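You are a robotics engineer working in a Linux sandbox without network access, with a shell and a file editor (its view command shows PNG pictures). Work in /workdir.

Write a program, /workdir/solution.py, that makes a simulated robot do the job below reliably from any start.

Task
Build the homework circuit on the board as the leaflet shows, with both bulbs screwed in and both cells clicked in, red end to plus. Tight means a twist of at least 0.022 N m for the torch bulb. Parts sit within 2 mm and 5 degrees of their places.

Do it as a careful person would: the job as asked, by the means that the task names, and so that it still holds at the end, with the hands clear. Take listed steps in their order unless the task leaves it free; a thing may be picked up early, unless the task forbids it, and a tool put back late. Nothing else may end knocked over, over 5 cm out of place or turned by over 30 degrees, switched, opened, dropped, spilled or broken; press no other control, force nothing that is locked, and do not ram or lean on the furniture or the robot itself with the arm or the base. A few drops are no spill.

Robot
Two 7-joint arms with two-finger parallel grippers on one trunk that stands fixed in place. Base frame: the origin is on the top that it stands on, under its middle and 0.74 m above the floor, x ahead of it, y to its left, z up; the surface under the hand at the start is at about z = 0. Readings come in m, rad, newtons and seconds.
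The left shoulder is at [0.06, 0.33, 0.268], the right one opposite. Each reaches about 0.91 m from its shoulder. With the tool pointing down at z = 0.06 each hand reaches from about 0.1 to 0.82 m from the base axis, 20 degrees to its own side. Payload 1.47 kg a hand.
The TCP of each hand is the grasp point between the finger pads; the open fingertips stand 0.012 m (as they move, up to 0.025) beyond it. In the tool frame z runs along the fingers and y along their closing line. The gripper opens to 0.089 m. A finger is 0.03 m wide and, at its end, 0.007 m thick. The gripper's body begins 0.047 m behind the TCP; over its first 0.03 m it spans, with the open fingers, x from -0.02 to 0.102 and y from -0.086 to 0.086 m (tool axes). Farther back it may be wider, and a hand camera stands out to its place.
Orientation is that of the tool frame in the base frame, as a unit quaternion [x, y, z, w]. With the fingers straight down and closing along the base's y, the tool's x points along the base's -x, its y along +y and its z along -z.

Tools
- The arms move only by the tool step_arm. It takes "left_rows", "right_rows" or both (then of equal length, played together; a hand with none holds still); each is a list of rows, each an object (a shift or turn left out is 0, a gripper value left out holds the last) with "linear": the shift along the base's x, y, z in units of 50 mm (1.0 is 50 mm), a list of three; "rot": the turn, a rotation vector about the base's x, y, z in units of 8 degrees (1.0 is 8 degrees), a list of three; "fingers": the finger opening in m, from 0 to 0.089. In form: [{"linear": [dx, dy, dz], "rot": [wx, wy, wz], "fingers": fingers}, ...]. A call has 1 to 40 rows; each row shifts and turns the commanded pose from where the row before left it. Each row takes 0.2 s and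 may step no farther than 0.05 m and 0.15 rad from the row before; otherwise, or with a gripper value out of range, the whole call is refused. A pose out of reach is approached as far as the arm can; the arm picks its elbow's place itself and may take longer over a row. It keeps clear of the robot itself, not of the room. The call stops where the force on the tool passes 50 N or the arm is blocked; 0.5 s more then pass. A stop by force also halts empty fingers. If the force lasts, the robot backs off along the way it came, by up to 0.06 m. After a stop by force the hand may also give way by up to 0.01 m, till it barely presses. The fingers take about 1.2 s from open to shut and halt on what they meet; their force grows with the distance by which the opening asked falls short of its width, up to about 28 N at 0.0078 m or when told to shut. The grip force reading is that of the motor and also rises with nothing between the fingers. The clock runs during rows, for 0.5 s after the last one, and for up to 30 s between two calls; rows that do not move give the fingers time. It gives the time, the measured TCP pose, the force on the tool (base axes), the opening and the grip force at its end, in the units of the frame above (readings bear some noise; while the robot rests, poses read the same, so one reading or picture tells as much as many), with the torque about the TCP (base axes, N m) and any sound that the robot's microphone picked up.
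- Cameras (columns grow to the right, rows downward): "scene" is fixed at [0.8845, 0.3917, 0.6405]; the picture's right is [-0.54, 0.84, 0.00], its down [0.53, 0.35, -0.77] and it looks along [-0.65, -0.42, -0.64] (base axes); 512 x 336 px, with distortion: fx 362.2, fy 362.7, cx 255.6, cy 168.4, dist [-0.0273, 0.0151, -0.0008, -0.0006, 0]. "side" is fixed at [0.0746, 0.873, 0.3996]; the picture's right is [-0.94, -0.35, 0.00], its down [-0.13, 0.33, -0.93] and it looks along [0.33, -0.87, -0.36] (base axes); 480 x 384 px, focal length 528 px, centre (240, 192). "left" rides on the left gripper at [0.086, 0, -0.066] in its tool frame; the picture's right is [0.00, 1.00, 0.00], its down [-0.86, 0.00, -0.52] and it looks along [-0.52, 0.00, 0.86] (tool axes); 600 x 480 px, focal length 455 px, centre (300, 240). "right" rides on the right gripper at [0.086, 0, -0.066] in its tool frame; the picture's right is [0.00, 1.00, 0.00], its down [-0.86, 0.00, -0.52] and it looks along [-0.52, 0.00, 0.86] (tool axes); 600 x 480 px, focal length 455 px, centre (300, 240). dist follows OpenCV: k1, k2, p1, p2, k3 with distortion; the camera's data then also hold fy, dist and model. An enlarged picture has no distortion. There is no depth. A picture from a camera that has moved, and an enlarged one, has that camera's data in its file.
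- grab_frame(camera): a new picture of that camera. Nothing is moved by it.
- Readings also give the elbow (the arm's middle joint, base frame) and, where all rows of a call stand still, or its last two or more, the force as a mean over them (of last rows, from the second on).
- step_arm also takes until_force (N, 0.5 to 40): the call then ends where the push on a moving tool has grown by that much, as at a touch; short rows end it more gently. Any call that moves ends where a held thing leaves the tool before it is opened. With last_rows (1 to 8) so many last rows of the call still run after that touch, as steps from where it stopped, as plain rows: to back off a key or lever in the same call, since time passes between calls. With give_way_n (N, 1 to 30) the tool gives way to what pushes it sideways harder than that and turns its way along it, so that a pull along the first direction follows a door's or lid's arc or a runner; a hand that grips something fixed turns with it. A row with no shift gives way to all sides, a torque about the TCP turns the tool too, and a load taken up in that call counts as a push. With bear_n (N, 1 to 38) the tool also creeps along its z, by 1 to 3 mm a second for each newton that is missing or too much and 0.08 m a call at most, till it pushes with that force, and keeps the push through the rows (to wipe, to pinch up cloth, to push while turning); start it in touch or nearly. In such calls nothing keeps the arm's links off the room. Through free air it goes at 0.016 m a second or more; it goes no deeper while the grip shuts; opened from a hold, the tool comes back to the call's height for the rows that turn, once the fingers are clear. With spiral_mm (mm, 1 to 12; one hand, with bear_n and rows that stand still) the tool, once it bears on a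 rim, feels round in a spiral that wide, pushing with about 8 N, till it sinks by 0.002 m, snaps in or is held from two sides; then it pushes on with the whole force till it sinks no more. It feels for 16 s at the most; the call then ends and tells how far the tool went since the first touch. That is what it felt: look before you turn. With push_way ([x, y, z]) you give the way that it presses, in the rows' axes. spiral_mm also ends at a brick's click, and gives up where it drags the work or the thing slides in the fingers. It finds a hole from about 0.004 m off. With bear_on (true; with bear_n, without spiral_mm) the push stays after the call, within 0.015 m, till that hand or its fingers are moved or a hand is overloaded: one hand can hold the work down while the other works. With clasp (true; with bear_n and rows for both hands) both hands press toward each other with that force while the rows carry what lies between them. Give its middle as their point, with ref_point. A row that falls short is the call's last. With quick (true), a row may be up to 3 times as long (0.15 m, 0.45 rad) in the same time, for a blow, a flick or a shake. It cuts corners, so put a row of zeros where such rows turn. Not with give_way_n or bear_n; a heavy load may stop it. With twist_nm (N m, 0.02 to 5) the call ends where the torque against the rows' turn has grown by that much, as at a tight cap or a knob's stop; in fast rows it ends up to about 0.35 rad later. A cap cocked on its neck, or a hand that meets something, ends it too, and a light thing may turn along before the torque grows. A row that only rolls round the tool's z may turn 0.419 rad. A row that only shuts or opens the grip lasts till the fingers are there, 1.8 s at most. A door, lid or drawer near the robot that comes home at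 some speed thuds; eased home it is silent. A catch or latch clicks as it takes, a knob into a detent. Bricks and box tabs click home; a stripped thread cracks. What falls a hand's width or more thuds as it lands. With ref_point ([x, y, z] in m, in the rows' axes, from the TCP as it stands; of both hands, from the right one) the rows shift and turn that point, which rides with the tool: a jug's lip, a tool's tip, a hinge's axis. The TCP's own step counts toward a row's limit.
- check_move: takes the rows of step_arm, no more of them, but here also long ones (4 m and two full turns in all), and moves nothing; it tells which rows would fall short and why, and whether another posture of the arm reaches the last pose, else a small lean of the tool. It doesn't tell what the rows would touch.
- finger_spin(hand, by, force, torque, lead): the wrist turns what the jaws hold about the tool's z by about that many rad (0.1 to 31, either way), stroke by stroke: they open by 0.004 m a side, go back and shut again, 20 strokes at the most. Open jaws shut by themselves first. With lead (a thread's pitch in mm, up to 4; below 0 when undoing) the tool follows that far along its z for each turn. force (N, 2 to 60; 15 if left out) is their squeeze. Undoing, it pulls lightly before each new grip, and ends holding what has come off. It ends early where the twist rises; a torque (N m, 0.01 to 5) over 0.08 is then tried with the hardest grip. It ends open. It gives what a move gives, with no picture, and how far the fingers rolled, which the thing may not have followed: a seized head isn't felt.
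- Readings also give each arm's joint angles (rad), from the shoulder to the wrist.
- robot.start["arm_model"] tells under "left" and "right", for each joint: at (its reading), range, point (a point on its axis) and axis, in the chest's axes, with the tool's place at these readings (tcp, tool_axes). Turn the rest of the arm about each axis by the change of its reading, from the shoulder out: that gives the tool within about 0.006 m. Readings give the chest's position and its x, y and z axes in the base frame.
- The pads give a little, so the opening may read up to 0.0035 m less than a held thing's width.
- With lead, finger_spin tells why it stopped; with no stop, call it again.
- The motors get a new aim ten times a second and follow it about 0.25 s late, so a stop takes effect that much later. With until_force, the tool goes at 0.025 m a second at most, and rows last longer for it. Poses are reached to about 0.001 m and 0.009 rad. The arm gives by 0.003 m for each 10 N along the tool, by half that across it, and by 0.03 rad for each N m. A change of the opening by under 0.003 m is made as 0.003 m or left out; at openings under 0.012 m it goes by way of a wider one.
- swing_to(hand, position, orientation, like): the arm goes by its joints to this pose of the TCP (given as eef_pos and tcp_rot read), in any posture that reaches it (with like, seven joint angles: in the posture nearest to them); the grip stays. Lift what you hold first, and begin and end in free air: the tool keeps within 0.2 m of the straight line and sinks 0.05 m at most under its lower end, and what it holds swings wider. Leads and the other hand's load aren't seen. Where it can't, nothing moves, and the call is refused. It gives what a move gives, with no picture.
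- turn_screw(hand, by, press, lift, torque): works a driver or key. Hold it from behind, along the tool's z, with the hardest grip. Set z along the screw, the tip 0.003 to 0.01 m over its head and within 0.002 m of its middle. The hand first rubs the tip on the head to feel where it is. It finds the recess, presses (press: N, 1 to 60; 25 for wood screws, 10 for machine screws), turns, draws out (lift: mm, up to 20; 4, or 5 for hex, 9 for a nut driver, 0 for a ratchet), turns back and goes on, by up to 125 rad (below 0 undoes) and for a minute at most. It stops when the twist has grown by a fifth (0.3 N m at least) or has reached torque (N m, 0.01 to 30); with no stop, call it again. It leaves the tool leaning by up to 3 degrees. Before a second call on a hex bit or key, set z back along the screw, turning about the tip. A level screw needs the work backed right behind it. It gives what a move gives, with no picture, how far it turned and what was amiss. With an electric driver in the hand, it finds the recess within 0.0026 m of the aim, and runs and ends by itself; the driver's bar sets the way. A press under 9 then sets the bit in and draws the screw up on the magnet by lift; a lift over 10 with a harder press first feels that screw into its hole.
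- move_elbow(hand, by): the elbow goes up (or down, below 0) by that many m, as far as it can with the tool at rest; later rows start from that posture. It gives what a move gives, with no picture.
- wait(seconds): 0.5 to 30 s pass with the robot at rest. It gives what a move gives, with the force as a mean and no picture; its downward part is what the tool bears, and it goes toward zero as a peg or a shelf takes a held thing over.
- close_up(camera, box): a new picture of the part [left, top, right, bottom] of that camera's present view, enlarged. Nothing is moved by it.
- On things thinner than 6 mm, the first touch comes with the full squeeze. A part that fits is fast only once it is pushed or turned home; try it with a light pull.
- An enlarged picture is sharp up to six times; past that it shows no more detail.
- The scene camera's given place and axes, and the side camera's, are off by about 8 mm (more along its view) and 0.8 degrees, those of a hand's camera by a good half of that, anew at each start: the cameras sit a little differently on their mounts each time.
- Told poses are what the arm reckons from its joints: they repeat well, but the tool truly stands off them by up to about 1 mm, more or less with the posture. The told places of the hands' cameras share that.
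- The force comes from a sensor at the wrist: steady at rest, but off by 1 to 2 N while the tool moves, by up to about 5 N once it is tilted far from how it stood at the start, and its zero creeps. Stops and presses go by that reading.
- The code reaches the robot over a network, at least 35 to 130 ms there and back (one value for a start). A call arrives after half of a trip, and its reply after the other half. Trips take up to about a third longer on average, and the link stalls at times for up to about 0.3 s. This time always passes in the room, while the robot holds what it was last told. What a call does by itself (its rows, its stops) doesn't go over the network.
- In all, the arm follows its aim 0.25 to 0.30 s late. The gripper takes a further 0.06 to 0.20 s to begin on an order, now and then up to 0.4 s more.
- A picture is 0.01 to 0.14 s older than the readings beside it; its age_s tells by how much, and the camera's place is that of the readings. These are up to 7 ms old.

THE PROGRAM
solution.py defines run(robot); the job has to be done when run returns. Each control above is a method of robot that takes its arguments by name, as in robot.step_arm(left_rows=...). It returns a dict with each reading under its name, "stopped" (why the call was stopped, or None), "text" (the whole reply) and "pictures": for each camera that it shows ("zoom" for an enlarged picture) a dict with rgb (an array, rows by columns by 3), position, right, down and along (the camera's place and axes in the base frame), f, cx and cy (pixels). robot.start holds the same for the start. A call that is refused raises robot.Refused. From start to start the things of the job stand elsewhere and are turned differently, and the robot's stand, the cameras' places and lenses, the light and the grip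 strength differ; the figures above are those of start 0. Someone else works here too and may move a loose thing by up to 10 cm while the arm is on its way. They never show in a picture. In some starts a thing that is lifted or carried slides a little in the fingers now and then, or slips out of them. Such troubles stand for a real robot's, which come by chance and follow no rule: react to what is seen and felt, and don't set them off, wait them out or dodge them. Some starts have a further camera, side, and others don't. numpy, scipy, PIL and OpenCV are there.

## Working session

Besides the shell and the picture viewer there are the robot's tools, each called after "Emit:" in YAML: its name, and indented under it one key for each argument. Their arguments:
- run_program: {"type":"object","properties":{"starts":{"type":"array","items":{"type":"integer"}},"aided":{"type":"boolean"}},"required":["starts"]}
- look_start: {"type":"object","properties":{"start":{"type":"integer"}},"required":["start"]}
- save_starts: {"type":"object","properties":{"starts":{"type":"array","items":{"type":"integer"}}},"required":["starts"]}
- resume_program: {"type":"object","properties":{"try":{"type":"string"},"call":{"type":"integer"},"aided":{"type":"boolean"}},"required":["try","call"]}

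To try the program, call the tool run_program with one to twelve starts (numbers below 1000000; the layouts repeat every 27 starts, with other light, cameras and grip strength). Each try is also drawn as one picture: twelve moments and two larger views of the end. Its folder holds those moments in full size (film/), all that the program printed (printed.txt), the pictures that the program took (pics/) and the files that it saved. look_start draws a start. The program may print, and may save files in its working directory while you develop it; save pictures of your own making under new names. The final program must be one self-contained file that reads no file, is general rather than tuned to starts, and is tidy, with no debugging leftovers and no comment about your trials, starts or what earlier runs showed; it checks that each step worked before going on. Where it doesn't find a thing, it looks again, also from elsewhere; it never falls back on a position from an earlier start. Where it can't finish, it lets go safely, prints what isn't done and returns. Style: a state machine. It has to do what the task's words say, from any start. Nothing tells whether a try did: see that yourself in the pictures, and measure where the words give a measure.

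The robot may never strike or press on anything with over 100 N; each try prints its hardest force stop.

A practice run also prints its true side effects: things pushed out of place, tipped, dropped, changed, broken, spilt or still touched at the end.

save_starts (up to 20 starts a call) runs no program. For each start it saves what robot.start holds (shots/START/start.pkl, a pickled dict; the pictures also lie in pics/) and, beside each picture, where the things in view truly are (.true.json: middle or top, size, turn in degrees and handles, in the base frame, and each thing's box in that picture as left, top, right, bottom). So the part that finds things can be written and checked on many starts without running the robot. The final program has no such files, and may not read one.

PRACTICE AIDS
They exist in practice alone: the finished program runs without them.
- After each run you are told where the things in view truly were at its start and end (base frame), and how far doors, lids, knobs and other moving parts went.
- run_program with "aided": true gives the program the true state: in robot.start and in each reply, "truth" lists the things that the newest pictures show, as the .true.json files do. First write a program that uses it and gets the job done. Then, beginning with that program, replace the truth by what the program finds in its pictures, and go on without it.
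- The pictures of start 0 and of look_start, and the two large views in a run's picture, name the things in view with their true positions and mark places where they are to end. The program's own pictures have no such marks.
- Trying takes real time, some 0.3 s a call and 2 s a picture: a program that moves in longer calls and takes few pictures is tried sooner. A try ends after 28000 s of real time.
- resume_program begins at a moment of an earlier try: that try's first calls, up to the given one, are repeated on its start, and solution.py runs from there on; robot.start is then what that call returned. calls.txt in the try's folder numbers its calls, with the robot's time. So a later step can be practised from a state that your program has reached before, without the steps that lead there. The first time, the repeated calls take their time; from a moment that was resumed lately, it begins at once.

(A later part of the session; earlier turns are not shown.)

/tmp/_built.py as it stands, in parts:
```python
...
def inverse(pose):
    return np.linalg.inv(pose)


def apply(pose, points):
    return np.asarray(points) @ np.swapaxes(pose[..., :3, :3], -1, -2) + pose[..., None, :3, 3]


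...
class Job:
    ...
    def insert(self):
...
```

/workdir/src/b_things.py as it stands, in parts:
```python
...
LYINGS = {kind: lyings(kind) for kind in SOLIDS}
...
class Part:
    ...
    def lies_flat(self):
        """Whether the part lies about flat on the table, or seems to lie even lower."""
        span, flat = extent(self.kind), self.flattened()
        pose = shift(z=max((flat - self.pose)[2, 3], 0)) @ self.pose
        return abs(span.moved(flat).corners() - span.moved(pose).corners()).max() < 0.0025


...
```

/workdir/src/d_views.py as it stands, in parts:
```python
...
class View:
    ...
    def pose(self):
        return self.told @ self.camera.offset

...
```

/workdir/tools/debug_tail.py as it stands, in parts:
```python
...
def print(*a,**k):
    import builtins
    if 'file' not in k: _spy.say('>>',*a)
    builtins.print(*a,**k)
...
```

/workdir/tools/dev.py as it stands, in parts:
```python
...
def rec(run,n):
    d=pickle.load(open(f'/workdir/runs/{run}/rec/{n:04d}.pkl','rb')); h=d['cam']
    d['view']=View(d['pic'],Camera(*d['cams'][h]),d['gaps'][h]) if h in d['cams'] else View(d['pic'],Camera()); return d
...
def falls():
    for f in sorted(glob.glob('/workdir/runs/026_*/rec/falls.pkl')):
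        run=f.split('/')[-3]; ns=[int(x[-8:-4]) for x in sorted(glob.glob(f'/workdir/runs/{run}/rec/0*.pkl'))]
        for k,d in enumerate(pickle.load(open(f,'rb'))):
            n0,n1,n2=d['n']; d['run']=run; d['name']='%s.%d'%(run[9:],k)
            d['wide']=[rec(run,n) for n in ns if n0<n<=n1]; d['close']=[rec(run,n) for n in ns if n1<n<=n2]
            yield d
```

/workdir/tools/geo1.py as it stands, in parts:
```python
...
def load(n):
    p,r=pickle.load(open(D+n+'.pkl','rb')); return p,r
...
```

```bash
cd /workdir && cat src/j_scout.py src/k_job.py
```

```text
# ---------------------------------------------------------------------------------------------------------------------
# Looking about
# ---------------------------------------------------------------------------------------------------------------------

BEARINGS = np.array([0, 120, 240, 60, 180, 300]) * DEG
SWEEPS = 4
CLOSE_REACHES = (0.004, 0.002, 0.001, 0.001)
STEADY_SPREAD = np.array([0.0003, 0.0005, 0.00003, 0.0005, 0.0005, 0.0005])
SLID_SPREAD = np.array([0.003, 0.0005, 0.002, 0.0005, 0.03, 0.0005])


def beside(target, bearing, distance, height):
    return target + (distance * np.cos(bearing), distance * np.sin(bearing), height)


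class Scout:
    """Takes the hand cameras about the table and keeps the room up to date with what they show."""

    def __init__(self, robot, room):
        self.robot, self.room = robot, room
        self.board_fits = []

    def rough_board(self):
        """The board's rough pose from the first camera that shows it, or None."""
        for name in sorted(self.robot.start["pictures"], key=lambda name: name != "scene"):
            for picture in (self.robot.start["pictures"][name], self.robot.grab_frame(camera=name)["pictures"][name]):
                pose, score = find_board(View(picture, Camera()))
                if score > 0.45:
                    return pose
        return None

    def view(self, arm, target, eye, roll=None, give=(0, 0.1, -0.1, 0.2, 0.3)):
        """A view of the target from about this eye, which may give toward the arm's base, or None."""
        toward = unit((arm.chain.shoulder - target) * (1, 1, 0))
        eyes = [(eye + toward * way, 6 * abs(way)) for way in give]
        rolls = np.arange(0, 360, 30) * DEG if roll is None else roll + np.arange(-30, 31, 15) * DEG
        if not arm.aim_camera(eyes, target, rolls):
            return None
        if arm.gap < 0.08 and arm.clearance(arm.posture[None], WIDE_OPEN)[0] > 0.01:
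            arm.set_fingers(WIDE_OPEN)
        return arm.look()

    def views(self, sights):
        """Views for these (target, eye), each by the nearer arm or else by the farther one."""
        def rank(eye):
            return sorted(self.room.arms, key=lambda arm: np.linalg.norm(arm.chain.shoulder - eye))

        taken = []
        for target, eye in sorted(sights, key=lambda sight: rank(sight[1])[0] is not self.room.busy):
            view = next(filter(None, (self.view(arm, target, eye) for arm in rank(eye))), None)
            taken += [view] if view else []
        return taken

    def board_views(self, arm, distance, height, fit, give):
        """Fits of the board in up to three views that are turned well apart."""
        middle, fits = self.room.board[:3, 3], []
        for bearing in BEARINGS:
            view = len(fits) < 3 and self.view(arm, middle, beside(middle, bearing, distance, height), bearing, give)
            fits += filter(None, [view and fit(view)])
        return fits

    def calibrate_from_afar(self):
        self.board_fits = []
        for arm in self.room.arms:
            fits = self.board_views(arm, 0.1, 0.46, lambda view: sight_board(view, self.room.board), (0, 0.1, -0.1, 0.2, 0.3))
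            if len(fits) < 2:
                raise Trouble(f"the {arm.hand} camera did not see the board well enough")
            self.board_fits += fits
        self.room.board = calibrate(self.board_fits)
        return [fit.edges[0].view for fit in self.board_fits]

    def calibrate_closely(self):
        for arm in sorted(self.room.arms, key=lambda arm: arm is not self.room.busy):
            self.board_fits += self.board_views(arm, 0.1, 0.17, self.board_in, (0,))
        self.room.board = calibrate(self.board_fits)

    def board_in(self, view, held=()):
        """The board's fit in a close view, or None if too little of it shows."""
        hiders = [box for part in [*self.room.parts, *held] for box in part.boxes()]
        fit = fit_board(view, self.room.board, [0.002] * 3 + [0.005] * 3, CLOSE_REACHES, hiders)
        return fit if fit.share > 0.6 else None

    def sweep(self, round_):
        """Views that cover the table about the board, from other places in each round."""
        middle, odd = self.room.board[1, 3], round_ % 2
        columns = middle + (np.arange(5 - odd) - 2 + odd / 2) * 0.22
        rows = (0.12, 0.42) if odd else (0.1, 0.32, 0.53)
        targets = [np.array([x, y, 0]) for index, y in enumerate(columns) for x in rows[::(-1) ** index]]
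        sights = [(target, beside(target, 2.0 * round_, 0.05 * round_, 0.5)) for target in targets]
        if round_ == 0:
            sights += [(np.array([0.5, y, 0]), np.array([0.72, y, 0.48])) for y in columns[1:-1]]
        return self.views(sights)

    def circle(self, place):
        """Views of one place from all round."""
        return self.views([(place, beside(place, bearing, 0.1, 0.3)) for bearing in BEARINGS[:3]])

    def missing(self):
        return NEEDED - Counter(part.kind for part in self.room.parts)

    def add_parts(self, views, fallen, strict=True):
        """Puts the missing parts that these views show into the room, and tells whether all are there now."""
        for level in (0.0, 0.016):
            for kind, count in self.missing().items():
                least = 0.85 if strict and kind == "bulb" else 0.65
                self.room.parts += find_parts(kind, count, views, self.room.parts, level, fallen, least)
        return not self.missing()

    def complete(self, views, first_round, fallen):
        """Adds to the views till they show every part."""
        for round_ in range(first_round, SWEEPS):
            if self.add_parts(views, fallen, strict=round_ < 2):
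                return True
            views += self.sweep(round_)
        return self.add_parts(views, fallen=True, strict=False)

    def part_in(self, view, part, pose, spread):
        """A part's pose as a close view shows it, or None if it is not about at the pose."""
        hiders = [box for other in self.room.parts if other is not part for box in other.boxes()]
        hiders += [box.moved(self.room.board) for box in CRADLE_WALLS]
        fit = fit_part(part.kind, [view], pose, spread, CLOSE_REACHES, hiders)
        return fit.pose if sureness(part.kind, fit, hiders)[0] > 0.55 else None

    def height_in(self, slot, views):
        """How far above its final pose the views show a slot's part, or None if they show none in the slot."""
        heights = []
        for view in views:
            fit = self.board_in(view)
            seat = (fit.pose if fit else self.room.board) @ slot.pose
            spread = np.append(abs(seat[:3, :3].T) @ (0.0003, 0.0003, 0.004), [0.005] * 3)
            pose = self.part_in(view, slot.part or Part(slot.kind, seat), shift(z=slot.entry / 2) @ seat, spread)
            if pose is not None and np.linalg.norm((pose - seat)[:2, 3]) < 0.002:
                heights.append((pose - seat)[2, 3])
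        return np.median(heights) if heights else None


def hold_in(view, kind, hold):
    """A held part's pose in the tool frame. The pads keep it in their plane, but it may have slid and pitched."""
    steady = fit_part(kind, [view], view.tool @ hold, STEADY_SPREAD, (0.002, 0.001))
    spread = np.append(SLID_SPREAD[0], STEADY_SPREAD[1:]) if kind == "bulb" else SLID_SPREAD
    slid = fit_part(kind, [view], view.tool @ hold, spread, (0.008, 0.005, 0.002, 0.001))
    return inverse(view.tool) @ (slid if slid.hits()[0] > 1.15 * steady.hits()[0] + 3 else steady).pose


# ---------------------------------------------------------------------------------------------------------------------
# The job
# ---------------------------------------------------------------------------------------------------------------------

START_HEIGHT = 0.36
ABOVE_SEAT = 0.015
TOUCH = 4.0
CELL_PUSHES = (20.0, 40.0)
BULB_TWIST = 0.06
BULB_PITCH_MM = 1.8
MOST_SETBACKS = 14
RAISED_SPREAD = np.array([0.004, 0.004, 0.0005, 0.002, 0.01, 0.15])


def load_balls(kind, hold):
    """Balls that cover a held part, in the tool frame."""
    span = extent(kind)
    radius = span.half[1:].max()
    centres = [(x, 0, 0) for x in np.linspace(-1, 1, 5) * (span.half[0] - 0.7 * radius)]
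    return np.insert(apply(hold @ span.pose, centres), 3, radius, axis=1)


class Job:
    """A state machine: each state is a method that returns the next state, or raises Trouble to get to recover."""

    def __init__(self, robot):
        self.room = Room()
        self.arms = [Arm(robot, hand, self.room) for hand in ("left", "right")]
        self.scout = Scout(robot, self.room)
        self.planner = Planner(self.room)
        self.slots = circuit()
        self.slot = self.move = self.hold = self.seat = self.last_seen = None
        self.surveyed = False
        self.setbacks = self.misses = self.inspections = 0

    def run(self):
        state = self.get_bearings
        while state:
            try:
                state = state()
            except Trouble as trouble:
                print(f"{state.__name__}: {trouble}")
                self.setbacks += 1
                state = self.recover if self.setbacks < 2 * MOST_SETBACKS else None
        for slot in self.slots:
            if not slot.done:
                print(f"not done: {slot}")

    @property
    def arm(self):
        return self.room.busy

    def loose(self):
        placed = [slot.part for slot in self.slots]
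        return [part for part in self.room.parts if part not in placed]

    def lose(self, part):
        """Forgets where a part is, and begins the search for it there."""
        if part in self.room.parts:
            self.room.parts.remove(part)
        if self.slot.part is part:
            self.slot.part = None
        self.last_seen = part.pose[:3, 3] * (1, 1, 0)
        self.setbacks += 1
        return self.search

    def holds(self):
        return self.arm.gap > self.move.grip.least_width(self.move.part) - 0.004

    def let_go(self, pose):
        arm, part = self.arm, self.move.part
        arm.set_fingers(self.move.grip.opening(part))
        part.pose, self.hold, arm.load = pose, None, NO_LOAD
        self.room.parts.append(part)
        arm.back_off(self.move.place.way)

    def above_seat(self):
        return (self.arm.tool @ self.hold)[2, 3] - self.seat[2, 3]

    def is_home(self, slot, views):
        height = self.scout.height_in(slot, views)
        return height is not None and height < 0.0025

    def hover_over(self, place, gap, yaws):
        """Takes the fingers straight above a place on the slot's part, and gives the tool pose at that place."""
        found = self.planner.from_above(place, gap, yaws, self.slot.part)
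        if found is None:
            raise Trouble(f"no hand gets to {self.slot} from above")
        arm, stance = found
        arm.set_fingers(gap)
        with self.planner.attempt(stance.tool):
            arm.travel(stance.hover)
        return stance.tool

    # States: finding out what is where

    def get_bearings(self):
        for arm in self.arms:
            aside = 0.08 * np.sign(arm.chain.shoulder[1]) * (self.setbacks > 0)
            if not arm.line(shift(y=aside, z=max(START_HEIGHT - arm.tool[2, 3], 0)) @ arm.aim, stride=0.03):
                raise Trouble(f"the {arm.hand} arm did not rise")
            arm.rest = arm.posture
        board = self.scout.rough_board()
        if board is None:
            raise Trouble("no camera shows the board")
        self.room.expect(board)
        for arm in self.arms:
            arm.find_rest()
        return self.survey

    def survey(self):
        views = self.scout.calibrate_from_afar() + self.scout.sweep(0)
        self.room.carve(views)
        self.scout.calibrate_closely()
        self.scout.complete(views, 1, fallen=False)
        self.room.expect(self.room.board)
        self.room.carve(views)
        self.surveyed, self.setbacks = True, 0
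        return self.choose

    def search(self):
        slot, views = self.slot, self.scout.circle(self.last_seen)
        if slot.part is None and slot.kind in self.scout.missing() and self.scout.height_in(slot, views) is not None:
            slot.part = Part(slot.kind, shift(z=slot.entry) @ self.room.board @ slot.pose)
            self.room.parts.append(slot.part)
        if not self.scout.complete(views, 0, fallen=True):
            print(f"not found: {', '.join(self.scout.missing())}")
            self.setbacks += 4
        return self.choose

    def choose(self):
        waiting = [slot for slot in self.slots if not slot.done]
        if self.setbacks >= MOST_SETBACKS:
            return self.finish
        if not waiting:
            return self.inspect
        for self.slot in (slot for slot in waiting if slot.step == waiting[0].step):
            if self.slot.part:
                return self.fasten()
            self.move = self.planner.plan([part for part in self.loose() if part.kind == self.slot.kind], self.slot)
            if self.move:
                return self.approach
        return self.make_room

    def make_room(self):
        """Takes a neighbour away from a part that no hand gets at, or else looks at that part afresh."""
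        print(f"there is no way yet to fill {self.slot}")
        self.setbacks += 1
        wanted = [part for part in self.loose() if part.kind == self.slot.kind]
        for part, other in itertools.product(wanted, self.loose()):
            if other is not part and np.linalg.norm((other.pose - part.pose)[:3, 3]) < 0.07:
                slot = next(slot for slot in self.slots if slot.kind == other.kind and not slot.part)
                self.move = self.planner.relocation(other, slot)[0]
                if self.move:
                    return self.approach
        if wanted:
            return self.lose(wanted[0])
        self.last_seen = self.room.board[:3, 3]
        return self.search

    # States: moving a part

    def approach(self):
        arm, part, grip = self.move.arm, self.move.part, self.move.grip
        arm.set_fingers(grip.opening(part))
        with self.planner.attempt(self.move.pick.tool):
            arm.travel(self.move.pick.hover)
        spread = RAISED_SPREAD if flat_on_table(part.kind, part.pose) is None else flat_spread(part.pose)
        pose = self.scout.part_in(arm.look(), part, part.pose, spread)
        if pose is None:
            print(f"the {part.kind} is not where it was")
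            self.planner.failures.append(self.move.pick.tool)
            return self.lose(part)
        part.pose = pose
        if self.planner.stance(arm, grip.tool(part), grip.opening(part), (part,), may_slant=True) is None:
            raise Trouble(f"there is no room for the fingers at the {part.kind}")
        return self.grasp

    def grasp(self):
        arm, part, grip = self.arm, self.move.part, self.move.grip
        tool, way = grip.tool(part), self.move.pick.way
        down = arm.line(shift(*way) @ tool, stride=0.005) and arm.lower(tool, TOUCH)
        if not down and close_to(arm.tool, tool, 0.0015, 3 * DEG):
            down = arm.lift(0.0007)
        if down:
            arm.set_fingers(grip.least_width(part) - (0.006 if part.kind == "bulb" else 0.012))
        if not (down and self.holds() and arm.gap < grip.width(part) + 0.001):
            print(f"the fingers did not get hold of the {part.kind}")
            self.planner.failures.append(tool)
            arm.set_fingers(grip.opening(part))
            arm.back_off(way)
            return self.lose(part)
        self.hold = inverse(tool) @ part.pose
        self.hold[[0, 2], 3] = (inverse(arm.look().tool) @ part.pose)[[0, 2], 3]
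        self.room.parts.remove(part)
        arm.load, self.misses = load_balls(part.kind, self.hold), 0
        if not (arm.back_off(way) and self.holds()):
            raise Trouble(f"the {part.kind} did not come up: {arm.reply['stopped']}")
        return self.carry

    def carry(self):
        self.arm.travel(self.move.place.hover)
        if not self.holds():
            raise Trouble(f"the {self.move.part.kind} has left the fingers")
        return self.align if self.move.slot else self.lay_down

    def lay_down(self):
        arm, part = self.arm, self.move.part
        tool = self.move.goal @ inverse(self.hold)
        if arm.lower(shift(z=0.01) @ tool, TOUCH):
            arm.lower(shift(z=-0.004) @ tool, TOUCH, stride=0.001)
        if not self.holds() or arm.tool[2, 3] > tool[2, 3] + 0.012:
            raise Trouble(f"the {part.kind} did not get down to the table")
        self.let_go(self.move.goal)
        if self.move.grip.askew:
            return self.lose(part)
        self.setbacks += 1
        return self.choose

    def align(self):
        arm, kind, gripped = self.arm, self.move.part.kind, self.hold
        on_board = inverse(self.room.board) @ self.move.goal
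        for height in (ABOVE_SEAT + 0.005, ABOVE_SEAT):
            view = arm.look()
            self.hold = hold_in(view, kind, gripped)
            fit = self.scout.board_in(view, [Part(kind, view.tool @ self.hold)])
            self.seat = (fit.pose if fit else self.room.board) @ on_board
            goal = shift(z=height + self.slot.entry) @ self.seat @ inverse(self.hold)
            if not arm.lower(goal if height > ABOVE_SEAT else goal @ inverse(view.tool) @ arm.aim, TOUCH):
                raise Trouble(f"the {kind} did not get above its place: {arm.reply['stopped']}")
        return self.insert

    def insert(self):
        arm, part, slot = self.arm, self.move.part, self.slot
        arm.lower(shift(z=-ABOVE_SEAT - 0.003) @ arm.aim, TOUCH, stride=0.001)
        if self.holds() and self.above_seat() > slot.entry + 0.002:
            arm.step([{}] * 3, bear_n=6, spiral_mm=4 + self.misses, push_way=[0, 0, -1])
            arm.aim = arm.tool
            if slot.entry and self.above_seat() < slot.entry - 0.003:
                raise Trouble(f"the {part.kind} went down beside its place")
        if not self.holds() or self.above_seat() > slot.entry + 0.002:
            raise Trouble(f"the {part.kind} did not go into its place")
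        slot.part = part
        self.let_go(shift(z=slot.entry) @ self.move.goal)
        return self.fasten()

    # States: making a part fast and checking it

    def fasten(self):
        return {"cell": self.press, "bulb": self.screw}.get(self.slot.kind, self.check)

    def press(self):
        cell, seat = self.slot.part, self.room.board @ self.slot.pose
        tool = self.hover_over(seat[:3, 3] + (0, 0, CELL_RADIUS), 0.0, heading(seat) + np.array([0, np.pi]))
        arm = self.arm
        if arm.lower(shift(z=self.slot.entry + 0.005) @ tool, TOUCH):
            for push in CELL_PUSHES:
                arm.lower(shift(z=-0.016) @ tool, push, stride=0.001)
                if "snap" in arm.reply["text"]:
                    break
        height = (arm.tool - tool)[2, 3]
        arm.lift(HOVER - height)
        arm.set_fingers(0.03)
        if abs(height) > self.slot.entry / 2:
            print("the cell did not click in")
            return self.lose(cell)
        cell.pose = seat
        return self.check

    def screw(self):
        bulb, seat = self.slot.part, self.room.board @ self.slot.pose
        tool = self.hover_over(bulb.pose[:3, 3] - (0, 0, 0.004), 2 * (GLASS_RADIUS + FINGER_ROOM),
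                               np.arange(0, 360, 20) * DEG)
        arm = self.arm
        if not arm.lower(tool, TOUCH):
            print("the fingers did not get round the bulb")
            arm.rise()
            return self.lose(bulb)
        stopped = None
        for _ in range(2):
            stopped = stopped or arm.call("finger_spin", hand=arm.hand, by=16, force=20, torque=BULB_TWIST,
                                          lead=BULB_PITCH_MM)
        arm.aim = arm.tool
        arm.lift(HOVER)
        if "twist" not in (stopped or ""):
            print(f"the bulb did not get tight: {stopped}")
            return self.lose(bulb)
        bulb.pose = seat
        return self.check

    def check(self):
        slot = self.slot
        if self.is_home(slot, [self.arm.look()]) or self.is_home(slot, self.scout.circle(slot.part.pose[:3, 3])):
            slot.done, self.setbacks = True, 0
            return self.choose
        print(f"{slot} does not sit right")
        return self.lose(slot.part)

    def inspect(self):
        """Looks the whole circuit over, and takes up again what is no longer in its place."""
        self.inspections += 1
        views = self.scout.circle(self.room.board[:3, 3])
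        for slot in self.slots:
            slot.done = self.is_home(slot, views)
        return self.finish if self.inspections > 2 or all(slot.done for slot in self.slots) else self.choose

    # States: mishaps and the end

    def recover(self):
        if not self.surveyed:
            self.room.busy = None
            return self.get_bearings if self.setbacks < 4 else None
        if self.hold is None:
            if self.arm:
                self.arm.rise()
            return self.choose
        arm, part = self.arm, self.move.part
        if not self.holds():
            part.pose, self.hold, arm.load = arm.tool @ self.hold, None, NO_LOAD
            arm.rise()
            return self.lose(part)
        arm.lift(0.03 * (arm.tool[2, 3] < AMONG_PARTS))
        self.misses += 1
        return self.carry if self.misses < 2 else self.put_aside if self.misses < 6 else self.let_down

    def put_aside(self):
        """Takes a held part to a free spot, or else back to where it came from, to be gripped anew."""
        move = self.move
        self.planner.failures.append(move.place.tool)
        back = Move(move.arm, move.part, move.grip, move.pick, move.part.pose, move.pick)
        picks = [(move.arm, move.grip, move.pick)]
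        self.move = self.planner.by_way_of_table(move.part, self.slot, picks, [lying_of(move.part)])[0] or back
        return self.carry

    def let_down(self):
        """Sets a held part down below the hand, when it can be taken nowhere else."""
        self.arm.lower(shift(z=-self.arm.tool[2, 3]) @ self.arm.aim, TOUCH, stride=0.01)
        self.let_go(self.arm.tool @ self.hold)
        return self.lose(self.move.part)

    def finish(self):
        for arm in self.arms:
            arm.park()


def run(robot):
    Job(robot).run()
```

```bash
cd /workdir && cat tools/debug_tail.py tools/dev.py tools/ed.py tools/fallfind.py tools/planall.py tools/x_drop.py; ls tools runs; diff <(cat /tmp/src_ctx6a/b_things.py) src/b_things.py
```

```text
# ---- DEBUG ----
import pickle as _pk, time as _tm, os as _os
_KIND={'blue link':'link','red switch block':'switch','green resistor block':'resistor','yellow bulb holder':'holder','red-tipped cell':'cell','torch bulb':'bulb'}
class _Spy:
    def __init__(s,robot):
        s.r=robot; s.start=robot.start; s.Refused=robot.Refused; s.n=0; s.job=None; s.state=''; s.log=open('log.txt','w',buffering=1); s.t0=_tm.time(); s.truth=None; s.pics=0
        _os.makedirs('rec',exist_ok=True); _pk.dump(dict(robot.start),open('rec/start.pkl','wb'))
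    def say(s,*a): print(*a,file=s.log)
    def __getattr__(s,name):
        def f(**k):
            s.n+=1
            try: r=getattr(s.r,name)(**k)
            except s.Refused as e:
                s.say(s.n,name,'REFUSED',e,{a:np.round(b,3).tolist() for a,b in k.items() if a in('position','like')},'from',s.job.arm.posture.tolist(),'self',_selfroom(s.job.arm,k['like']) if 'like' in k else '')
                s.n-=1; raise
            j=s.job
            if name=='check_move': s.say(s.n,name,r['text'][:20],r['text'][-150:]); return r
            if name in('grab_frame','close_up'):
                s.truth=r.get('truth'); s.pics+=1
                m=j.move
                _pk.dump(dict(n=s.n,state=s.state,cam=k['camera'],pic=list(r['pictures'].values())[0],truth=s.truth,hold=j.hold,board=j.room.board,
                    cams={a.hand:(a.camera.offset,a.camera.gains) for a in j.arms},gaps={a.hand:a.gap for a in j.arms},tools={a.hand:a.tool for a in j.arms},aims={a.hand:a.aim for a in j.arms},postures={a.hand:a.posture for a in j.arms},
                    parts=[(p.kind,p.pose) for p in j.room.parts],part=m and (m.part.kind,m.part.pose),goal=m and m.goal,grip=m and tuple(vars(m.grip).values())),open('rec/%04d.pkl'%s.n,'wb'))
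                s.say(s.n,name,k['camera'])
            else:
                h=k.get('hand') or ('left' if 'left_rows' in k else 'right')
                o={a:b for a,b in k.items() if a not in('hand','position','orientation','like','left_rows','right_rows')}
                heard=[l for l in r['text'].split('\n') if l.startswith('heard') or 'since the first' in l or 'rolled' in l or 'strokes' in l]
                if name=='swing_to':
                    sr=_selfroom(j.arm,k['like']); dq=abs(r[h+'_joint angles']-np.array(k['like'])).max()
                    if min(sr)<0.018 or dq>0.1: s.say(s.n,'swing',h[0],np.round(k['position'],3),'self',sr,'dq %.2f'%dq)
                if name not in('swing_to','wait') or r['stopped'] or heard:
                    s.say(s.n,name,h[0],len(k.get(h+'_rows',())),o or '',np.round(r[h+'_eef_pos'],4).tolist(),'F',np.round(r[h+'_contact_force'],1).tolist(),'gap',r[h+'_finger_gap'],r[h+'_gripper_force'],r['stopped'] or '',*heard)
            return r
        return f
def _selfroom(arm,q):
    c,r=arm.chain.balls(np.array([q]),hand_balls(arm.gap)); c=c[0]
    d=np.linalg.norm(c[LOWER_ARM,None]-c[UPPER_ARM],axis=-1)-r[LOWER_ARM,None]-r[UPPER_ARM]
    return [round(float(x),3) for x in (arm.room.fixed_clearance(c[8:],r[8:]).min(),d.min())]
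def print(*a,**k):
    import builtins
    if 'file' not in k: _spy.say('>>',*a)
    builtins.print(*a,**k)
def _true(kind,near):
    t=_spy.truth
    c=[x for x in (t or []) if _KIND.get(x['name'])==kind]
    return min(c,key=lambda x:np.linalg.norm(np.array(x['centre'])-near),default=None)
def _wrap_state(name):
    g=getattr(Job,name)
    def f(self):
        _spy.state=name; m=self.move
        _spy.say('==',name,'t=%.0f'%(_tm.time()-_spy.t0),*([m.part.kind,m.arm.hand,m.grip,'slot' if m.slot else 'TABLE','cost %.1f'%m.cost,np.round(m.part.pose[:3,3],3),'->',np.round(m.goal[:3,3],3)] if name=='approach' else []))
        if name=='choose' and not _os.path.exists('rec/room.pkl'): _dump_room(self)
        return g(self)
    f.__name__=name; setattr(Job,name,f)
for _n in 'get_bearings survey choose approach search grasp carry lay_down align insert check screw recover finish inspect put_aside press make_room let_down'.split():
    if hasattr(Job,_n): _wrap_state(_n)
_fp=fit_part
def fit_part(kind,views,pose,*a,**k):
    fit=_fp(kind,views,pose,*a,**k)
    if _spy.state not in('survey','search','inspect'):
        d=inverse(pose)@fit.pose; t=_true(kind,fit.pose[:3,3])
        _spy.say('   part',kind,'hits %d/%d sure %.2f'%(fit.hits()[0],fit.edges[0].sought,sureness(kind,fit,*a[2:3])[0]),'moved',np.round(d[:3,3]*1000,1),np.round(rotation_vector(d)/DEG,1),*(['err',np.round((fit.pose[:3,3]-t['centre']+(0,0,{'switch':.0055,'resistor':.0033,'holder':.005}.get(kind,0)))*1000,1),'yaw %.1f/%s'%(heading(fit.pose)/DEG,t['yaw'])] if t else []))
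    return fit
_fb=fit_board
def fit_board(view,pose,*a,**k):
    fit=_fb(view,pose,*a,**k); d=inverse(pose)@fit.pose
    if _spy.state not in('inspect',): _spy.say('   board share %.2f n %d'%(fit.share,fit.edges[0].sought),'moved',np.round(d[:3,3]*1000,1),np.round(rotation_vector(d)/DEG,2))
    return fit
_cal=calibrate
def calibrate(fits):
    b=_cal(fits); _spy.say('   calibrated',np.round(b[:3,3],4),round(heading(b)/DEG,2),[(np.round(a.camera.offset[:3,3]*1000,1),np.round(rotation_vector(a.camera.offset)/DEG,2)) for a in _spy.job.arms],np.round([np.median(abs(f.edges[0].misses(b))) for f in fits],1)); return b
def _dump_room(job): _pk.dump(dict(heights=job.room.heights,to_wood=job.room.to_wood,origin=job.room.origin,board=job.room.board,parts=[(p.kind,p.pose) for p in job.room.parts],rests=[a.rest for a in job.arms]),open('rec/room.pkl','wb'))
_hi=Scout.height_in
def _height_in(self,slot,views):
    h=_hi(self,slot,views); _spy.say('   height',slot.kind,h and round(h*1000,1)); return h
Scout.height_in=_height_in
def run(robot):
    global _spy
    _spy=_Spy(robot)
    if _RESUME:
        base='/workdir/runs/%s/rec/'%_RESUME[0]; ld=lambda f:_pk.load(open(base+f,'rb')); _spy.start=ld('start.pkl'); _pk.dump(_spy.start,open('rec/start.pkl','wb'))
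    job=_spy.job=Job(_spy)
    if _RESUME:
        r=ld('room.pkl'); d=ld('%04d.pkl'%_RESUME[1]); room=job.room; room.expect(r['board']); room.heights=r['heights']; room.to_wood=r['to_wood']; room.measure()
        room.parts=[Part(*p) for p in d['parts']]; job.surveyed=True; _spy.n=_RESUME[2]
        for a,q in zip(job.arms,r['rests']):
            a.rest=q; a.reply=robot.start if a.hand+'_eef_pos' in robot.start else robot.wait(seconds=0.5); a.aim=a.tool; a.camera.offset,a.camera.gains=d['cams'][a.hand]
            if abs(a.posture-q).max()>0.1: room.busy=a
        for sl in job.slots:
            for p in room.parts:
                if p.kind==sl.kind and np.linalg.norm(p.pose[:3,3]-(room.board@sl.pose)[:3,3])<0.006: sl.part=p; sl.done=True
        job.get_bearings=_START(job) if '_START' in globals() else job.choose
    try: job.run()
    finally:
        _dump_room(job)
    print('real %.0f s, %d calls, %d pictures'%(_tm.time()-_spy.t0,_spy.n,_spy.pics))
import glob, pickle, time, json, os, sys
_src=''.join(open(f).read() for f in sorted(glob.glob('/workdir/src/[a-y]_*.py')))
open('/tmp/_built.py','w').write(_src)
exec(compile(_src,'/tmp/_built.py','exec'))
np.set_printoptions(precision=3,suppress=True,linewidth=200)
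def start_of(st): return pickle.load(open(f'/workdir/shots/{st}/start.pkl','rb'))
def sheet(ims,cols,path='/workdir/viz/a.png',scale=1):
    h=max(i.shape[0] for i in ims); w=max(i.shape[1] for i in ims); rows=-(-len(ims)//cols)
    out=np.zeros((rows*h,cols*w,3),np.uint8)
    for k,i in enumerate(ims):
        if i.ndim==2: i=np.dstack([i]*3)
        out[k//cols*h:k//cols*h+i.shape[0],k%cols*w:k%cols*w+i.shape[1]]=np.clip(i,0,255)
    if scale!=1: out=cv2.resize(out,None,fx=scale,fy=scale,interpolation=cv2.INTER_AREA if scale<1 else cv2.INTER_NEAREST)
    cv2.imwrite(path,out[:,:,::-1])
SURV=[f for f in sorted(glob.glob('/workdir/runs/01[2-9]_*/survey.pkl'))]
def load_survey(f,cal=True):
    d=pickle.load(open(f,'rb')); cams={'left':Camera(),'right':Camera()}
    d['views']=[View(r['pic'],cams[r['hand']],r['gap']) for r in d['rec']]; d['cams']=cams; d['name']=f.split('/')[-2]
    tr={}
    for r in d['rec']:
        t=r['truth']
        for x in (t if isinstance(t,list) else t['things'] if t else []): tr[x['name'],tuple(x['centre'])]=x
    d['truth']=list(tr.values())
    if cal:
        c=f.replace('survey.pkl','cal.pkl')
        if os.path.exists(c) and cal!='redo':
            d['board'],o=pickle.load(open(c,'rb'))
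            for h in cams: cams[h].offset,cams[h].gains=o[h]
        else:
            o=calibrate(d['views'],d['B']); d['board']=o[0] if isinstance(o,tuple) else o; d['found']=o
            pickle.dump((d['board'],{h:(cams[h].offset,cams[h].gains) for h in cams}),open(c,'wb'))
    return d
KIND={'blue link':'link','red switch block':'switch','green resistor block':'resistor','yellow bulb holder':'holder','red-tipped cell':'cell','torch bulb':'bulb'}
def truth_pose(t):
    k=KIND[t['name']]; c=np.array(t['centre'],float)
    if k in('cell','bulb'): return shift(*c)@turn(z=t['yaw']*DEG)
    return shift(c[0],c[1],c[2]-t['size'][2]/2+0.008)@turn(z=t['yaw']*DEG)
def draw_fit(fit,i=0,size=360,pad=0.25,pts=None):
    e=fit.edges[i]; v=e.view; p=v.project(apply(fit.pose,e.points if pts is None else pts))
    if not len(p): p=v.project(fit.pose[None,:3,3])+[[-30,-30],[30,30]]
    c=(p.min(0)+p.max(0))/2; r=np.ptp(p,axis=0).max()*(0.5+pad)+3; k=size/(2*r)
    im=cv2.warpAffine(v.rgb,np.array([[k,0,-(c[0]-r)*k],[0,k,-(c[1]-r)*k]]),(size,size),flags=cv2.INTER_CUBIC)
    im=(255*(im/255)**0.7).astype(np.uint8)
    p=v.project(apply(fit.pose,e.points)); m=e.misses(fit.pose)
    for a,n,mm in zip(p,e.normals,m):
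        A=((a-c+r)*k*16).astype(int); Bq=((a-n*mm-c+r)*k*16).astype(int)
        cv2.line(im,tuple(A),tuple(Bq),(255,0,255),1,cv2.LINE_AA,4); cv2.circle(im,tuple(A),16,(0,255,0) if abs(mm)<1.3 else (255,255,255),-1,cv2.LINE_AA,4)
    cv2.putText(im,'%.2f'%fit.share,(2,14),0,0.5,(255,255,0),1)
    return im
class FakeRobot:
    class Refused(Exception): pass
    def __init__(s,start): s.start=start
def draw_room(room,k=2):
    h=room.heights; im=cv2.applyColorMap(np.clip(h/0.3*235+20,0,255).astype(np.uint8),cv2.COLORMAP_TURBO)[:,:,::-1]*(h>0)[...,None]
    im[(room.to_wood==0)&(h==0)]=(110,90,70); im=cv2.resize(im,None,fx=k,fy=k,interpolation=cv2.INTER_NEAREST)
    px=lambda P:(((P[:,:2]-room.origin)/CELL_SIZE+.5)*k)[:,::-1].round().astype(np.int32)
    for b in room.board_boxes()+[b for p in room.parts for b in p.boxes()[:2]]: cv2.polylines(im,[cv2.convexHull(px(b.corners()))],True,(255,255,255),1)
    for c,r,t in room.columns(): cv2.circle(im,tuple(px(c[None])[0]),int(r/CELL_SIZE*k),(255,255,255),1)
    return np.ascontiguousarray(im[::-1,::-1])
def room_of(f):
    d=load_survey(f); room=Room(); rb=FakeRobot(d['start']); arms=[Arm(rb,h,room) for h in ('left','right')]
    room.expect(d['board']); room.parts=[Part(*a) for a in pickle.load(open(f.replace('survey.pkl','parts.pkl'),'rb'))][:13]
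    room.carve(d['views']); return d,room
def rec(run,n):
    d=pickle.load(open(f'/workdir/runs/{run}/rec/{n:04d}.pkl','rb')); h=d['cam']
    d['view']=View(d['pic'],Camera(*d['cams'][h]),d['gaps'][h]) if h in d['cams'] else View(d['pic'],Camera()); return d
def recs(run,*states):
    out=[]
    for f in sorted(glob.glob(f'/workdir/runs/{run}/rec/0*.pkl')):
        d=rec(run,int(f[-8:-4]))
        if not states or d['state'] in states: out.append(d)
    return out
def crop(view,centre,r,size=400,gamma=0.7):
    c=view.project(np.asarray(centre)); k=size/(2*r)
    im=cv2.warpAffine(view.rgb,np.array([[k,0,-(c[0]-r)*k],[0,k,-(c[1]-r)*k]]),(size,size),flags=cv2.INTER_CUBIC)
    return (255*(im/255)**gamma).astype(np.uint8),(lambda P:(view.project(P)-c+r)*k)
def room_at(run,n=None):
    r=pickle.load(open(f'/workdir/runs/{run}/rec/room.pkl','rb')); st=pickle.load(open(f'/workdir/runs/{run}/rec/start.pkl','rb'))
    room=Room(); rb=FakeRobot(st); arms=[Arm(rb,h,room) for h in ('left','right')]
    room.expect(r['board']); room.origin=r['origin']; room.places=room.origin+np.moveaxis(np.mgrid[:275,:400],0,-1)*CELL_SIZE; room.heights=r['heights']; room.to_wood=r['to_wood']; room.measure()
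    room.parts=[Part(*p) for p in (r['parts'] if n is None else rec(run,n)['parts'])]
    for a,q in zip(arms,r['rests']): a.rest=q; a.reply=dict(a.reply); a.reply[a.hand+'_joint angles']=q
    return room

def surveys(extra=()):
    """(name, views, truth) for all surveys at hand"""
    for f in SURV:
        if '013' in f:
            d=load_survey(f); yield d['name'],d['views'],d['truth']
    for run in extra:
        R=[r for r in recs(run,'survey')]; cams=recs(run,'approach')[0]['cams']; cams={h:Camera(*c) for h,c in cams.items()}
        V=[View(r['pic'],cams[r['cam']],r['gaps'][r['cam']]) for r in R]; tr={}
        for r in R:
            for x in r['truth'] or []: tr[x['name'],tuple(x['centre'])]=x
        yield run,[v for v in V if v.eye[2]>0.3],list(tr.values())
def falls():
    for f in sorted(glob.glob('/workdir/runs/026_*/rec/falls.pkl')):
        run=f.split('/')[-3]; ns=[int(x[-8:-4]) for x in sorted(glob.glob(f'/workdir/runs/{run}/rec/0*.pkl'))]
        for k,d in enumerate(pickle.load(open(f,'rb'))):
            n0,n1,n2=d['n']; d['run']=run; d['name']='%s.%d'%(run[9:],k)
            d['wide']=[rec(run,n) for n in ns if n0<n<=n1]; d['close']=[rec(run,n) for n in ns if n1<n<=n2]
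            yield d
def edit(path, *pairs):
    path='/workdir/src/'+path; s=open(path).read()
    for a,b in pairs:
        assert s.count(a)==1,(path,s.count(a),a)
        s=s.replace(a,b)
    open(path,'w').write(s)
def between(path,a,b,new):
    path='/workdir/src/'+path; s=open(path).read(); i=s.index(a); j=s.index(b,i) if b else len(s); open(path,'w').write(s[:i]+new+s[j:])
import sys; sys.path.insert(0,'/workdir/tools')
from dev import *
out={}; ims=[]
for d in falls():
    t=d['truth']; kind=d['kind']
    if not t or not d['close'] or (sys.argv[1:] and d['name'] not in sys.argv[1:]): continue
    known=[Part(*p) for p in d['wide'][0]['parts']]
    for p in known:   # earlier falls: use what was found
        for q in out.values():
            if q and q[0]==d['run'] and np.linalg.norm(q[2][:3,3]-p.pose[:3,3])<0.012 and q[1]==p.kind: p.pose=q[2]
    V=[r['view'] for r in d['wide']]; C=[r['view'] for r in d['close']]; t0=time.time()
    for level in (0,0.013):
        P=find_parts(kind,1,V,known,level,fit_lying if kind=='bulb' else fit_tumbled,0.65)
        if P: break
    def desc(p): return '%s tilt %3.0f'%(np.round((extent(kind).moved(p.pose).pose[:3,3]-t['centre'])*1000).astype(int),np.arccos(np.clip(p.pose[2,2],-1,1))/DEG)
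    s='%s %-8s t%-3d | wide: %s %.1fs'%(d['name'],kind,t['tilt'],desc(P[0]) if P else 'NONE',time.time()-t0); out[d['name']]=None
    if P:
        hid=[b for p in known for b in p.boxes() if b.distance(P[0].pose[:3,3])<0.07]; f=fit_rolled(kind,C+V,P[0].pose,hid); a,b,p=seen_part(kind,f,hid)
        s+=' | close: %s sure %.2f %.2f marks %s'%(desc(p),a,b,'' if kind in ROUND else np.round([marked(Fit(f.pose@turn(x=r*DEG),f.edges),hid) for r in FACE_MARKS],2))
        out[d['name']]=(d['run'],kind,p.pose,[(k.kind,k.pose) for k in known],d['wide'][0]['n'])
    print(s,flush=True)
if not sys.argv[1:]: pickle.dump(out,open('/workdir/viz/falls.pkl','wb'))
import sys; sys.path.insert(0,'/workdir/tools')
from dev import *
def show(m): return 'NONE' if m is None else '%s%s(%d,%d,%.0f%s)%.1f'%('' if m.slot else 'T:',m.arm.hand[0],m.grip.yaw,m.grip.lean,m.grip.offset*1000,'s'*m.grip.shallow,m.cost)
for run in sys.argv[1:]:
    n=recs(run,'approach')[0]['n']; room=room_at(run,n); P=Planner(room); slots=circuit(); t=time.time(); o=[]
    for sl in slots:
        for k in range(4):
            loose=[p for p in room.parts if p.kind==sl.kind and p not in [s.part for s in slots]]
            t1=time.time(); m=P.plan(loose,sl)
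            if m is None or not m.slot or m.cost>3: o.append(sl.kind[:4]+' '+show(m)+('' if time.time()-t1<5 else '[%.0fs]'%(time.time()-t1)))
            if m is None: break
            m.part.pose=m.goal
            if m.slot: sl.part=m.part; break
    print(run,'%.0fs'%(time.time()-t),'; '.join(o),flush=True)
# data collection: let parts fall and photograph them
_rng=None; _falls=[]
def _align(self,_old=Job.align):
    global _rng
    _rng=_rng or np.random.default_rng(int(self.room.board[0,3]*1e7)%100000)
    kind=self.move.part.kind; arm=self.arm
    if _rng.random()<{'holder':0.3,'link':0.55,'cell':1,'bulb':1}.get(kind,0.7):
        for _ in range(8):
            off=_rng.normal(size=3)*(0.04,0.06,0)+(0,0,0.02+0.1*_rng.random()); rot=_rng.normal(size=3)*(0.25,0.25,0.8)
            tool=shift(*off)@shift(*arm.aim[:3,3])@turn(*rot)@shift(*-arm.aim[:3,3])@arm.aim
            if arm.go_to_best([(tool,0)]): break
        pose=arm.tool@self.hold; arm.set_fingers(0.05); self.hold=None; arm.load=NO_LOAD; arm.step([{}]*5); arm.lift(0.03)
        known=[p.pose[:3,3] for p in self.room.parts if p.kind==kind]
        _spy.state='fall'; n0=_spy.n; place=pose[:3,3]*(1,1,0); seen=[]
        for b in BEARINGS[:3]:
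            self.scout.views([(place,beside(place,b,0.1,0.3))]); seen+=[x for x in _spy.truth or [] if _KIND.get(x['name'])==kind and all(np.linalg.norm(np.array(x['centre'])-k)>0.012 for k in known)]
        n1=_spy.n; t=seen[-1] if seen else None
        if t:
            c=np.array(t['centre'],float)
            self.scout.views([(c,beside(c,b,0.13,0.2)) for b in BEARINGS[3:]])
            self.room.parts.append(Part(kind,shift(*c)@turn(z=t['yaw']*DEG))); self.slot.part=self.room.parts[-1]
        _falls.append(dict(kind=kind,n=(n0,n1,_spy.n),truth=t,drop=pose)); _pk.dump(_falls,open('rec/falls.pkl','wb')); _spy.say('FALL',kind,np.round(pose[:3,3],3),t)
        self.slot.done=True; self.setbacks=0
        return self.choose
    return _old(self)
_align.__name__='align'; Job.align=_align
Job.inspect=lambda self: None
_rec=Job.recover
def _recover(self):
    if self.slot is not None and self.setbacks>2: self.slot.done=True; self.setbacks=0
    return _rec(self)
Job.recover=_recover
import builtins as _b
def print(*a,**k):
    if 'file' in k: _b.print(*a,**k)
    else: _spy.say('>>',*a)
runs:
003_start0
004_start0
005_start0
006_start0
007_start0
008_start0
009_start0
010_start0
011_start0
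012_start0
013_start1
013_start14
013_start15
013_start17
013_start23
013_start3
013_start4
013_start9
014_start0
014_start9
015_start0
015_start1
015_start4
015_start9
016_start9
017_start1
017_start10
017_start11
017_start12
017_start2
017_start3
017_start4
017_start5
017_start6
017_start7
017_start8
017_start9
018_start0
019_start1
020_start1
021_start4
022_start0
023_start28
023_start29
023_start31
023_start32
023_start37
023_start40
023_start41
023_start42
024_start1
025_start43
025_start44
025_start45
025_start46
025_start47
025_start48
025_start49
025_start50
025_start51
025_start52
025_start53
025_start54
026_start30
026_start33
026_start34
026_start35
026_start36
026_start38
026_start39
026_start53

tools:
__pycache__
caldata.py
calexp.py
debug_tail.py
dev.py
ed.py
exlib.py
fallfind.py
geo1.py
geo2.py
geo3.py
grip1.py
kin.py
layouts.py
lg.sh
planall.py
plot_layouts.py
show.py
survey_exp.py
x_drop.py
82,91d81
< def lyings(kind):
<     """How a part may lie on the table with its length along x: the right way up, on its sides, upside down."""
<     if kind == "cell":
<         return [shift(z=CELL_RADIUS)]
<     if kind == "bulb":
<         return [shift(z=0.0072) @ turn(y=-3 * DEG)]
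<     sides = [shift(z=BLOCK_HALF[1]) @ turn(x=way * 90 * DEG) for way in (1, -1)]
<     return [shift(z=BLOCK_HALF[2]), *sides] + [shift(z=BLOCK_HALF[2]) @ turn(x=np.pi)] * (kind == "link")
< 
< 
98,105c88,102
< def flat_on_table(kind, pose):
<     """The pose laid flat on the table if it is nearly so or even lower, else None."""
<     for lying in lyings(kind):
<         flat = shift(*pose[:2, 3]) @ turn(z=heading(pose)) @ lying
<         raised = shift(z=max((flat - pose)[2, 3], 0)) @ pose
<         if abs(extent(kind).moved(flat).corners() - extent(kind).moved(raised).corners()).max() < 0.0025:
<             return flat
<     return None
---
> def resting(kind, pose):
>     """The pose moved up or down till the part touches the table."""
>     return shift(z=-min(apply(pose, solid.points)[:, 2].min() for solid in SOLIDS[kind])) @ pose
> 
> 
> def lyings(kind):
>     """How a part may lie on the table: the right way up, on its ends, on its sides, upside down."""
>     if kind == "bulb":
>         return [shift(z=0.0072) @ turn(y=-3 * DEG)]
>     rolls = {"cell": (), "link": (90, -90, 180)}.get(kind, (90, -90))
>     turns = [turn(y=pitch * DEG) for pitch in (0, 90, -90)] + [turn(x=roll * DEG) for roll in rolls]
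>     return [resting(kind, pose) for pose in turns]
> 
> 
> LYINGS = {kind: lyings(kind) for kind in SOLIDS}
116,123c113,134
< 
< def lying_of(part):
<     """The way to lie on the table that is nearest to how a part lies."""
<     return max(lyings(part.kind), key=lambda lying: lying[2, :3] @ part.pose[2, :3])
< 
< 
< def lies_raised(part):
<     return part.pose[2, 3] - lying_of(part)[2, 3] > 0.65 * RACK_FLOOR
---
>     @property
>     def lying(self):
>         """The way to lie on the table that is nearest to how the part lies."""
>         return max(LYINGS[self.kind], key=lambda lying: lying[2, :3] @ self.pose[2, :3])
> 
>     @property
>     def tipped(self):
>         return self.lying is not LYINGS[self.kind][0]
> 
>     @property
>     def raised(self):
>         return (self.pose - self.lying)[2, 3] > 0.65 * RACK_FLOOR
> 
>     def flattened(self):
>         """The part's pose if it lay flat on the table."""
>         return shift(*self.pose[:2, 3]) @ turn(z=heading(self.pose @ inverse(self.lying))) @ self.lying
> 
>     def lies_flat(self):
>         """Whether the part lies about flat on the table, or seems to lie even lower."""
>         span, flat = extent(self.kind), self.flattened()
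>         pose = shift(z=max((flat - self.pose)[2, 3], 0)) @ self.pose
>         return abs(span.moved(flat).corners() - span.moved(pose).corners()).max() < 0.0025
```

View /workdir/start0/pics/000_scene.png

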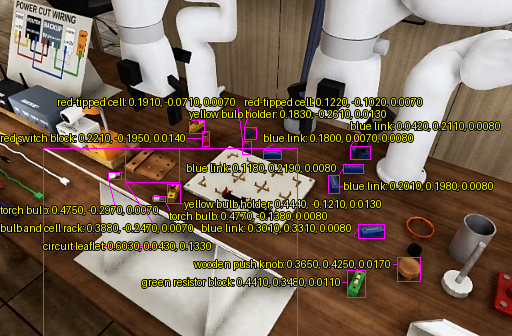

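```bash
cd /workdir && python - <<'E'
import sys; sys.path.insert(0,'tools')
from dev import *
F=pickle.load(open('viz/falls.pkl','rb'))
for d in falls():
    t=d['truth']; o=F.get(d['name'])
    if o:
        p=Part(o[1],o[2]); i=[k for k,l in enumerate(LYINGS[p.kind]) if l is p.lying][0]
        B=rec(o[0],o[4])['board']
        print(d['name'],p.kind,'lying',i,'flat',p.lies_flat(),'raised',p.raised,'onboard',np.round(apply(inverse(B),p.pose[None,:3,3])[0],3),'up',np.round(p.pose[2,:3],2))
    else: print(d['name'],d['kind'],'NONE',t and t['centre'],np.round(d['drop'][:3,3],3))
E
```

```text
30.0 switch lying 4 flat False raised True onboard [-0.049  0.     0.009] up [ 0.01 -1.    0.  ]
33.0 switch lying 4 flat False raised True onboard [-0.004 -0.07   0.009] up [-0.   -1.    0.01]
33.1 resistor NONE [0.306, -0.245, 0.011] [ 0.328 -0.085  0.117]
33.2 holder lying 3 flat False raised True onboard [-0.091 -0.043  0.009] up [-0.01  1.    0.03]
33.3 link lying 0 flat False raised True onboard [-0.02  -0.029  0.014] up [0.07 0.33 0.94]
33.4 link lying 5 flat False raised True onboard [0.006 0.065 0.014] up [ 0.29  0.03 -0.96]
33.5 link NONE None [0.295 0.063 0.193]
33.6 link NONE None [ 0.357 -0.057  0.164]
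34.0 switch lying 4 flat True raised False onboard [ 0.13  -0.095 -0.003] up [ 0. -1.  0.]
34.1 resistor lying 3 flat True raised False onboard [-0.152  0.2   -0.003] up [0. 1. 0.]
34.2 link lying 3 flat False raised True onboard [ 0.029 -0.081  0.009] up [ 0.    1.   -0.01]
35.0 resistor lying 3 flat False raised True onboard [0.04  0.025 0.009] up [-0.    1.    0.01]
35.1 link lying 0 flat True raised False onboard [ 0.128  0.09  -0.004] up [0. 0. 1.]
35.2 link lying 4 flat False raised True onboard [0.023 0.03  0.018] up [-0.25 -0.83 -0.5 ]
35.3 link lying 5 flat False raised True onboard [ 0.059 -0.216  0.   ] up [ 0.    0.01 -1.  ]
35.4 cell lying 0 flat True raised False onboard [ 0.133 -0.092 -0.005] up [0. 0. 1.]
35.5 cell lying 0 flat True raised False onboard [ 0.183 -0.045 -0.005] up [0. 0. 1.]
35.6 bulb lying 0 flat False raised True onboard [-0.021  0.017  0.007] up [0.07 0.   1.  ]
35.7 bulb lying 0 flat False raised True onboard [ 0.021 -0.073  0.007] up [0.05 0.02 1.  ]
36.0 switch lying 3 flat True raised False onboard [ 0.169  0.017 -0.003] up [0. 1. 0.]
36.1 resistor lying 0 flat False raised True onboard [-0.006  0.066  0.008] up [-0.    0.01  1.  ]
36.2 link lying 0 flat True raised False onboard [ 0.05   0.254 -0.004] up [0. 0. 1.]
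36.3 link NONE [0.187, -0.133, 0.008] [0.205 0.045 0.158]
36.4 link lying 0 flat False raised True onboard [-0.032  0.06   0.008] up [0.01 0.01 1.  ]
38.0 resistor lying 4 flat False raised True onboard [-0.037  0.032  0.009] up [-0.   -1.   -0.01]
38.1 holder NONE [0.146, -0.296, 0.009] [ 0.278 -0.12   0.18 ]
38.2 link lying 0 flat False raised True onboard [-0.086  0.034  0.007] up [0.01 0.   1.  ]
38.3 link lying 5 flat True raised False onboard [-0.128 -0.14  -0.004] up [ 0.  0. -1.]
39.0 link NONE [0.302, 0.01, 0.021] [ 0.252 -0.017  0.181]
39.1 link lying 3 flat False raised True onboard [ 0.001 -0.109  0.008] up [-0.    1.   -0.04]
39.2 link lying 5 flat False raised True onboard [ 0.012 -0.068  0.007] up [-0.01 -0.01 -1.  ]
39.3 link NONE [0.042, -0.165, 0.009] [ 0.322 -0.06   0.192]
39.4 cell NONE [-0.014, 0.193, 0.007] [0.316 0.147 0.177]
39.5 bulb NONE [0.235, 0.215, 0.008] [ 0.29  -0.028  0.195]
39.6 bulb lying 0 flat True raised False onboard [-0.142 -0.023 -0.005] up [0.05 0.   1.  ]
53.0 resistor lying 3 flat False raised True onboard [-0.022 -0.061  0.007] up [0.   1.   0.02]
53.1 link lying 3 flat True raised False onboard [-0.035  0.234 -0.003] up [0. 1. 0.]
53.2 link lying 3 flat True raised False onboard [ 0.008  0.181 -0.003] up [0. 1. 0.]
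```

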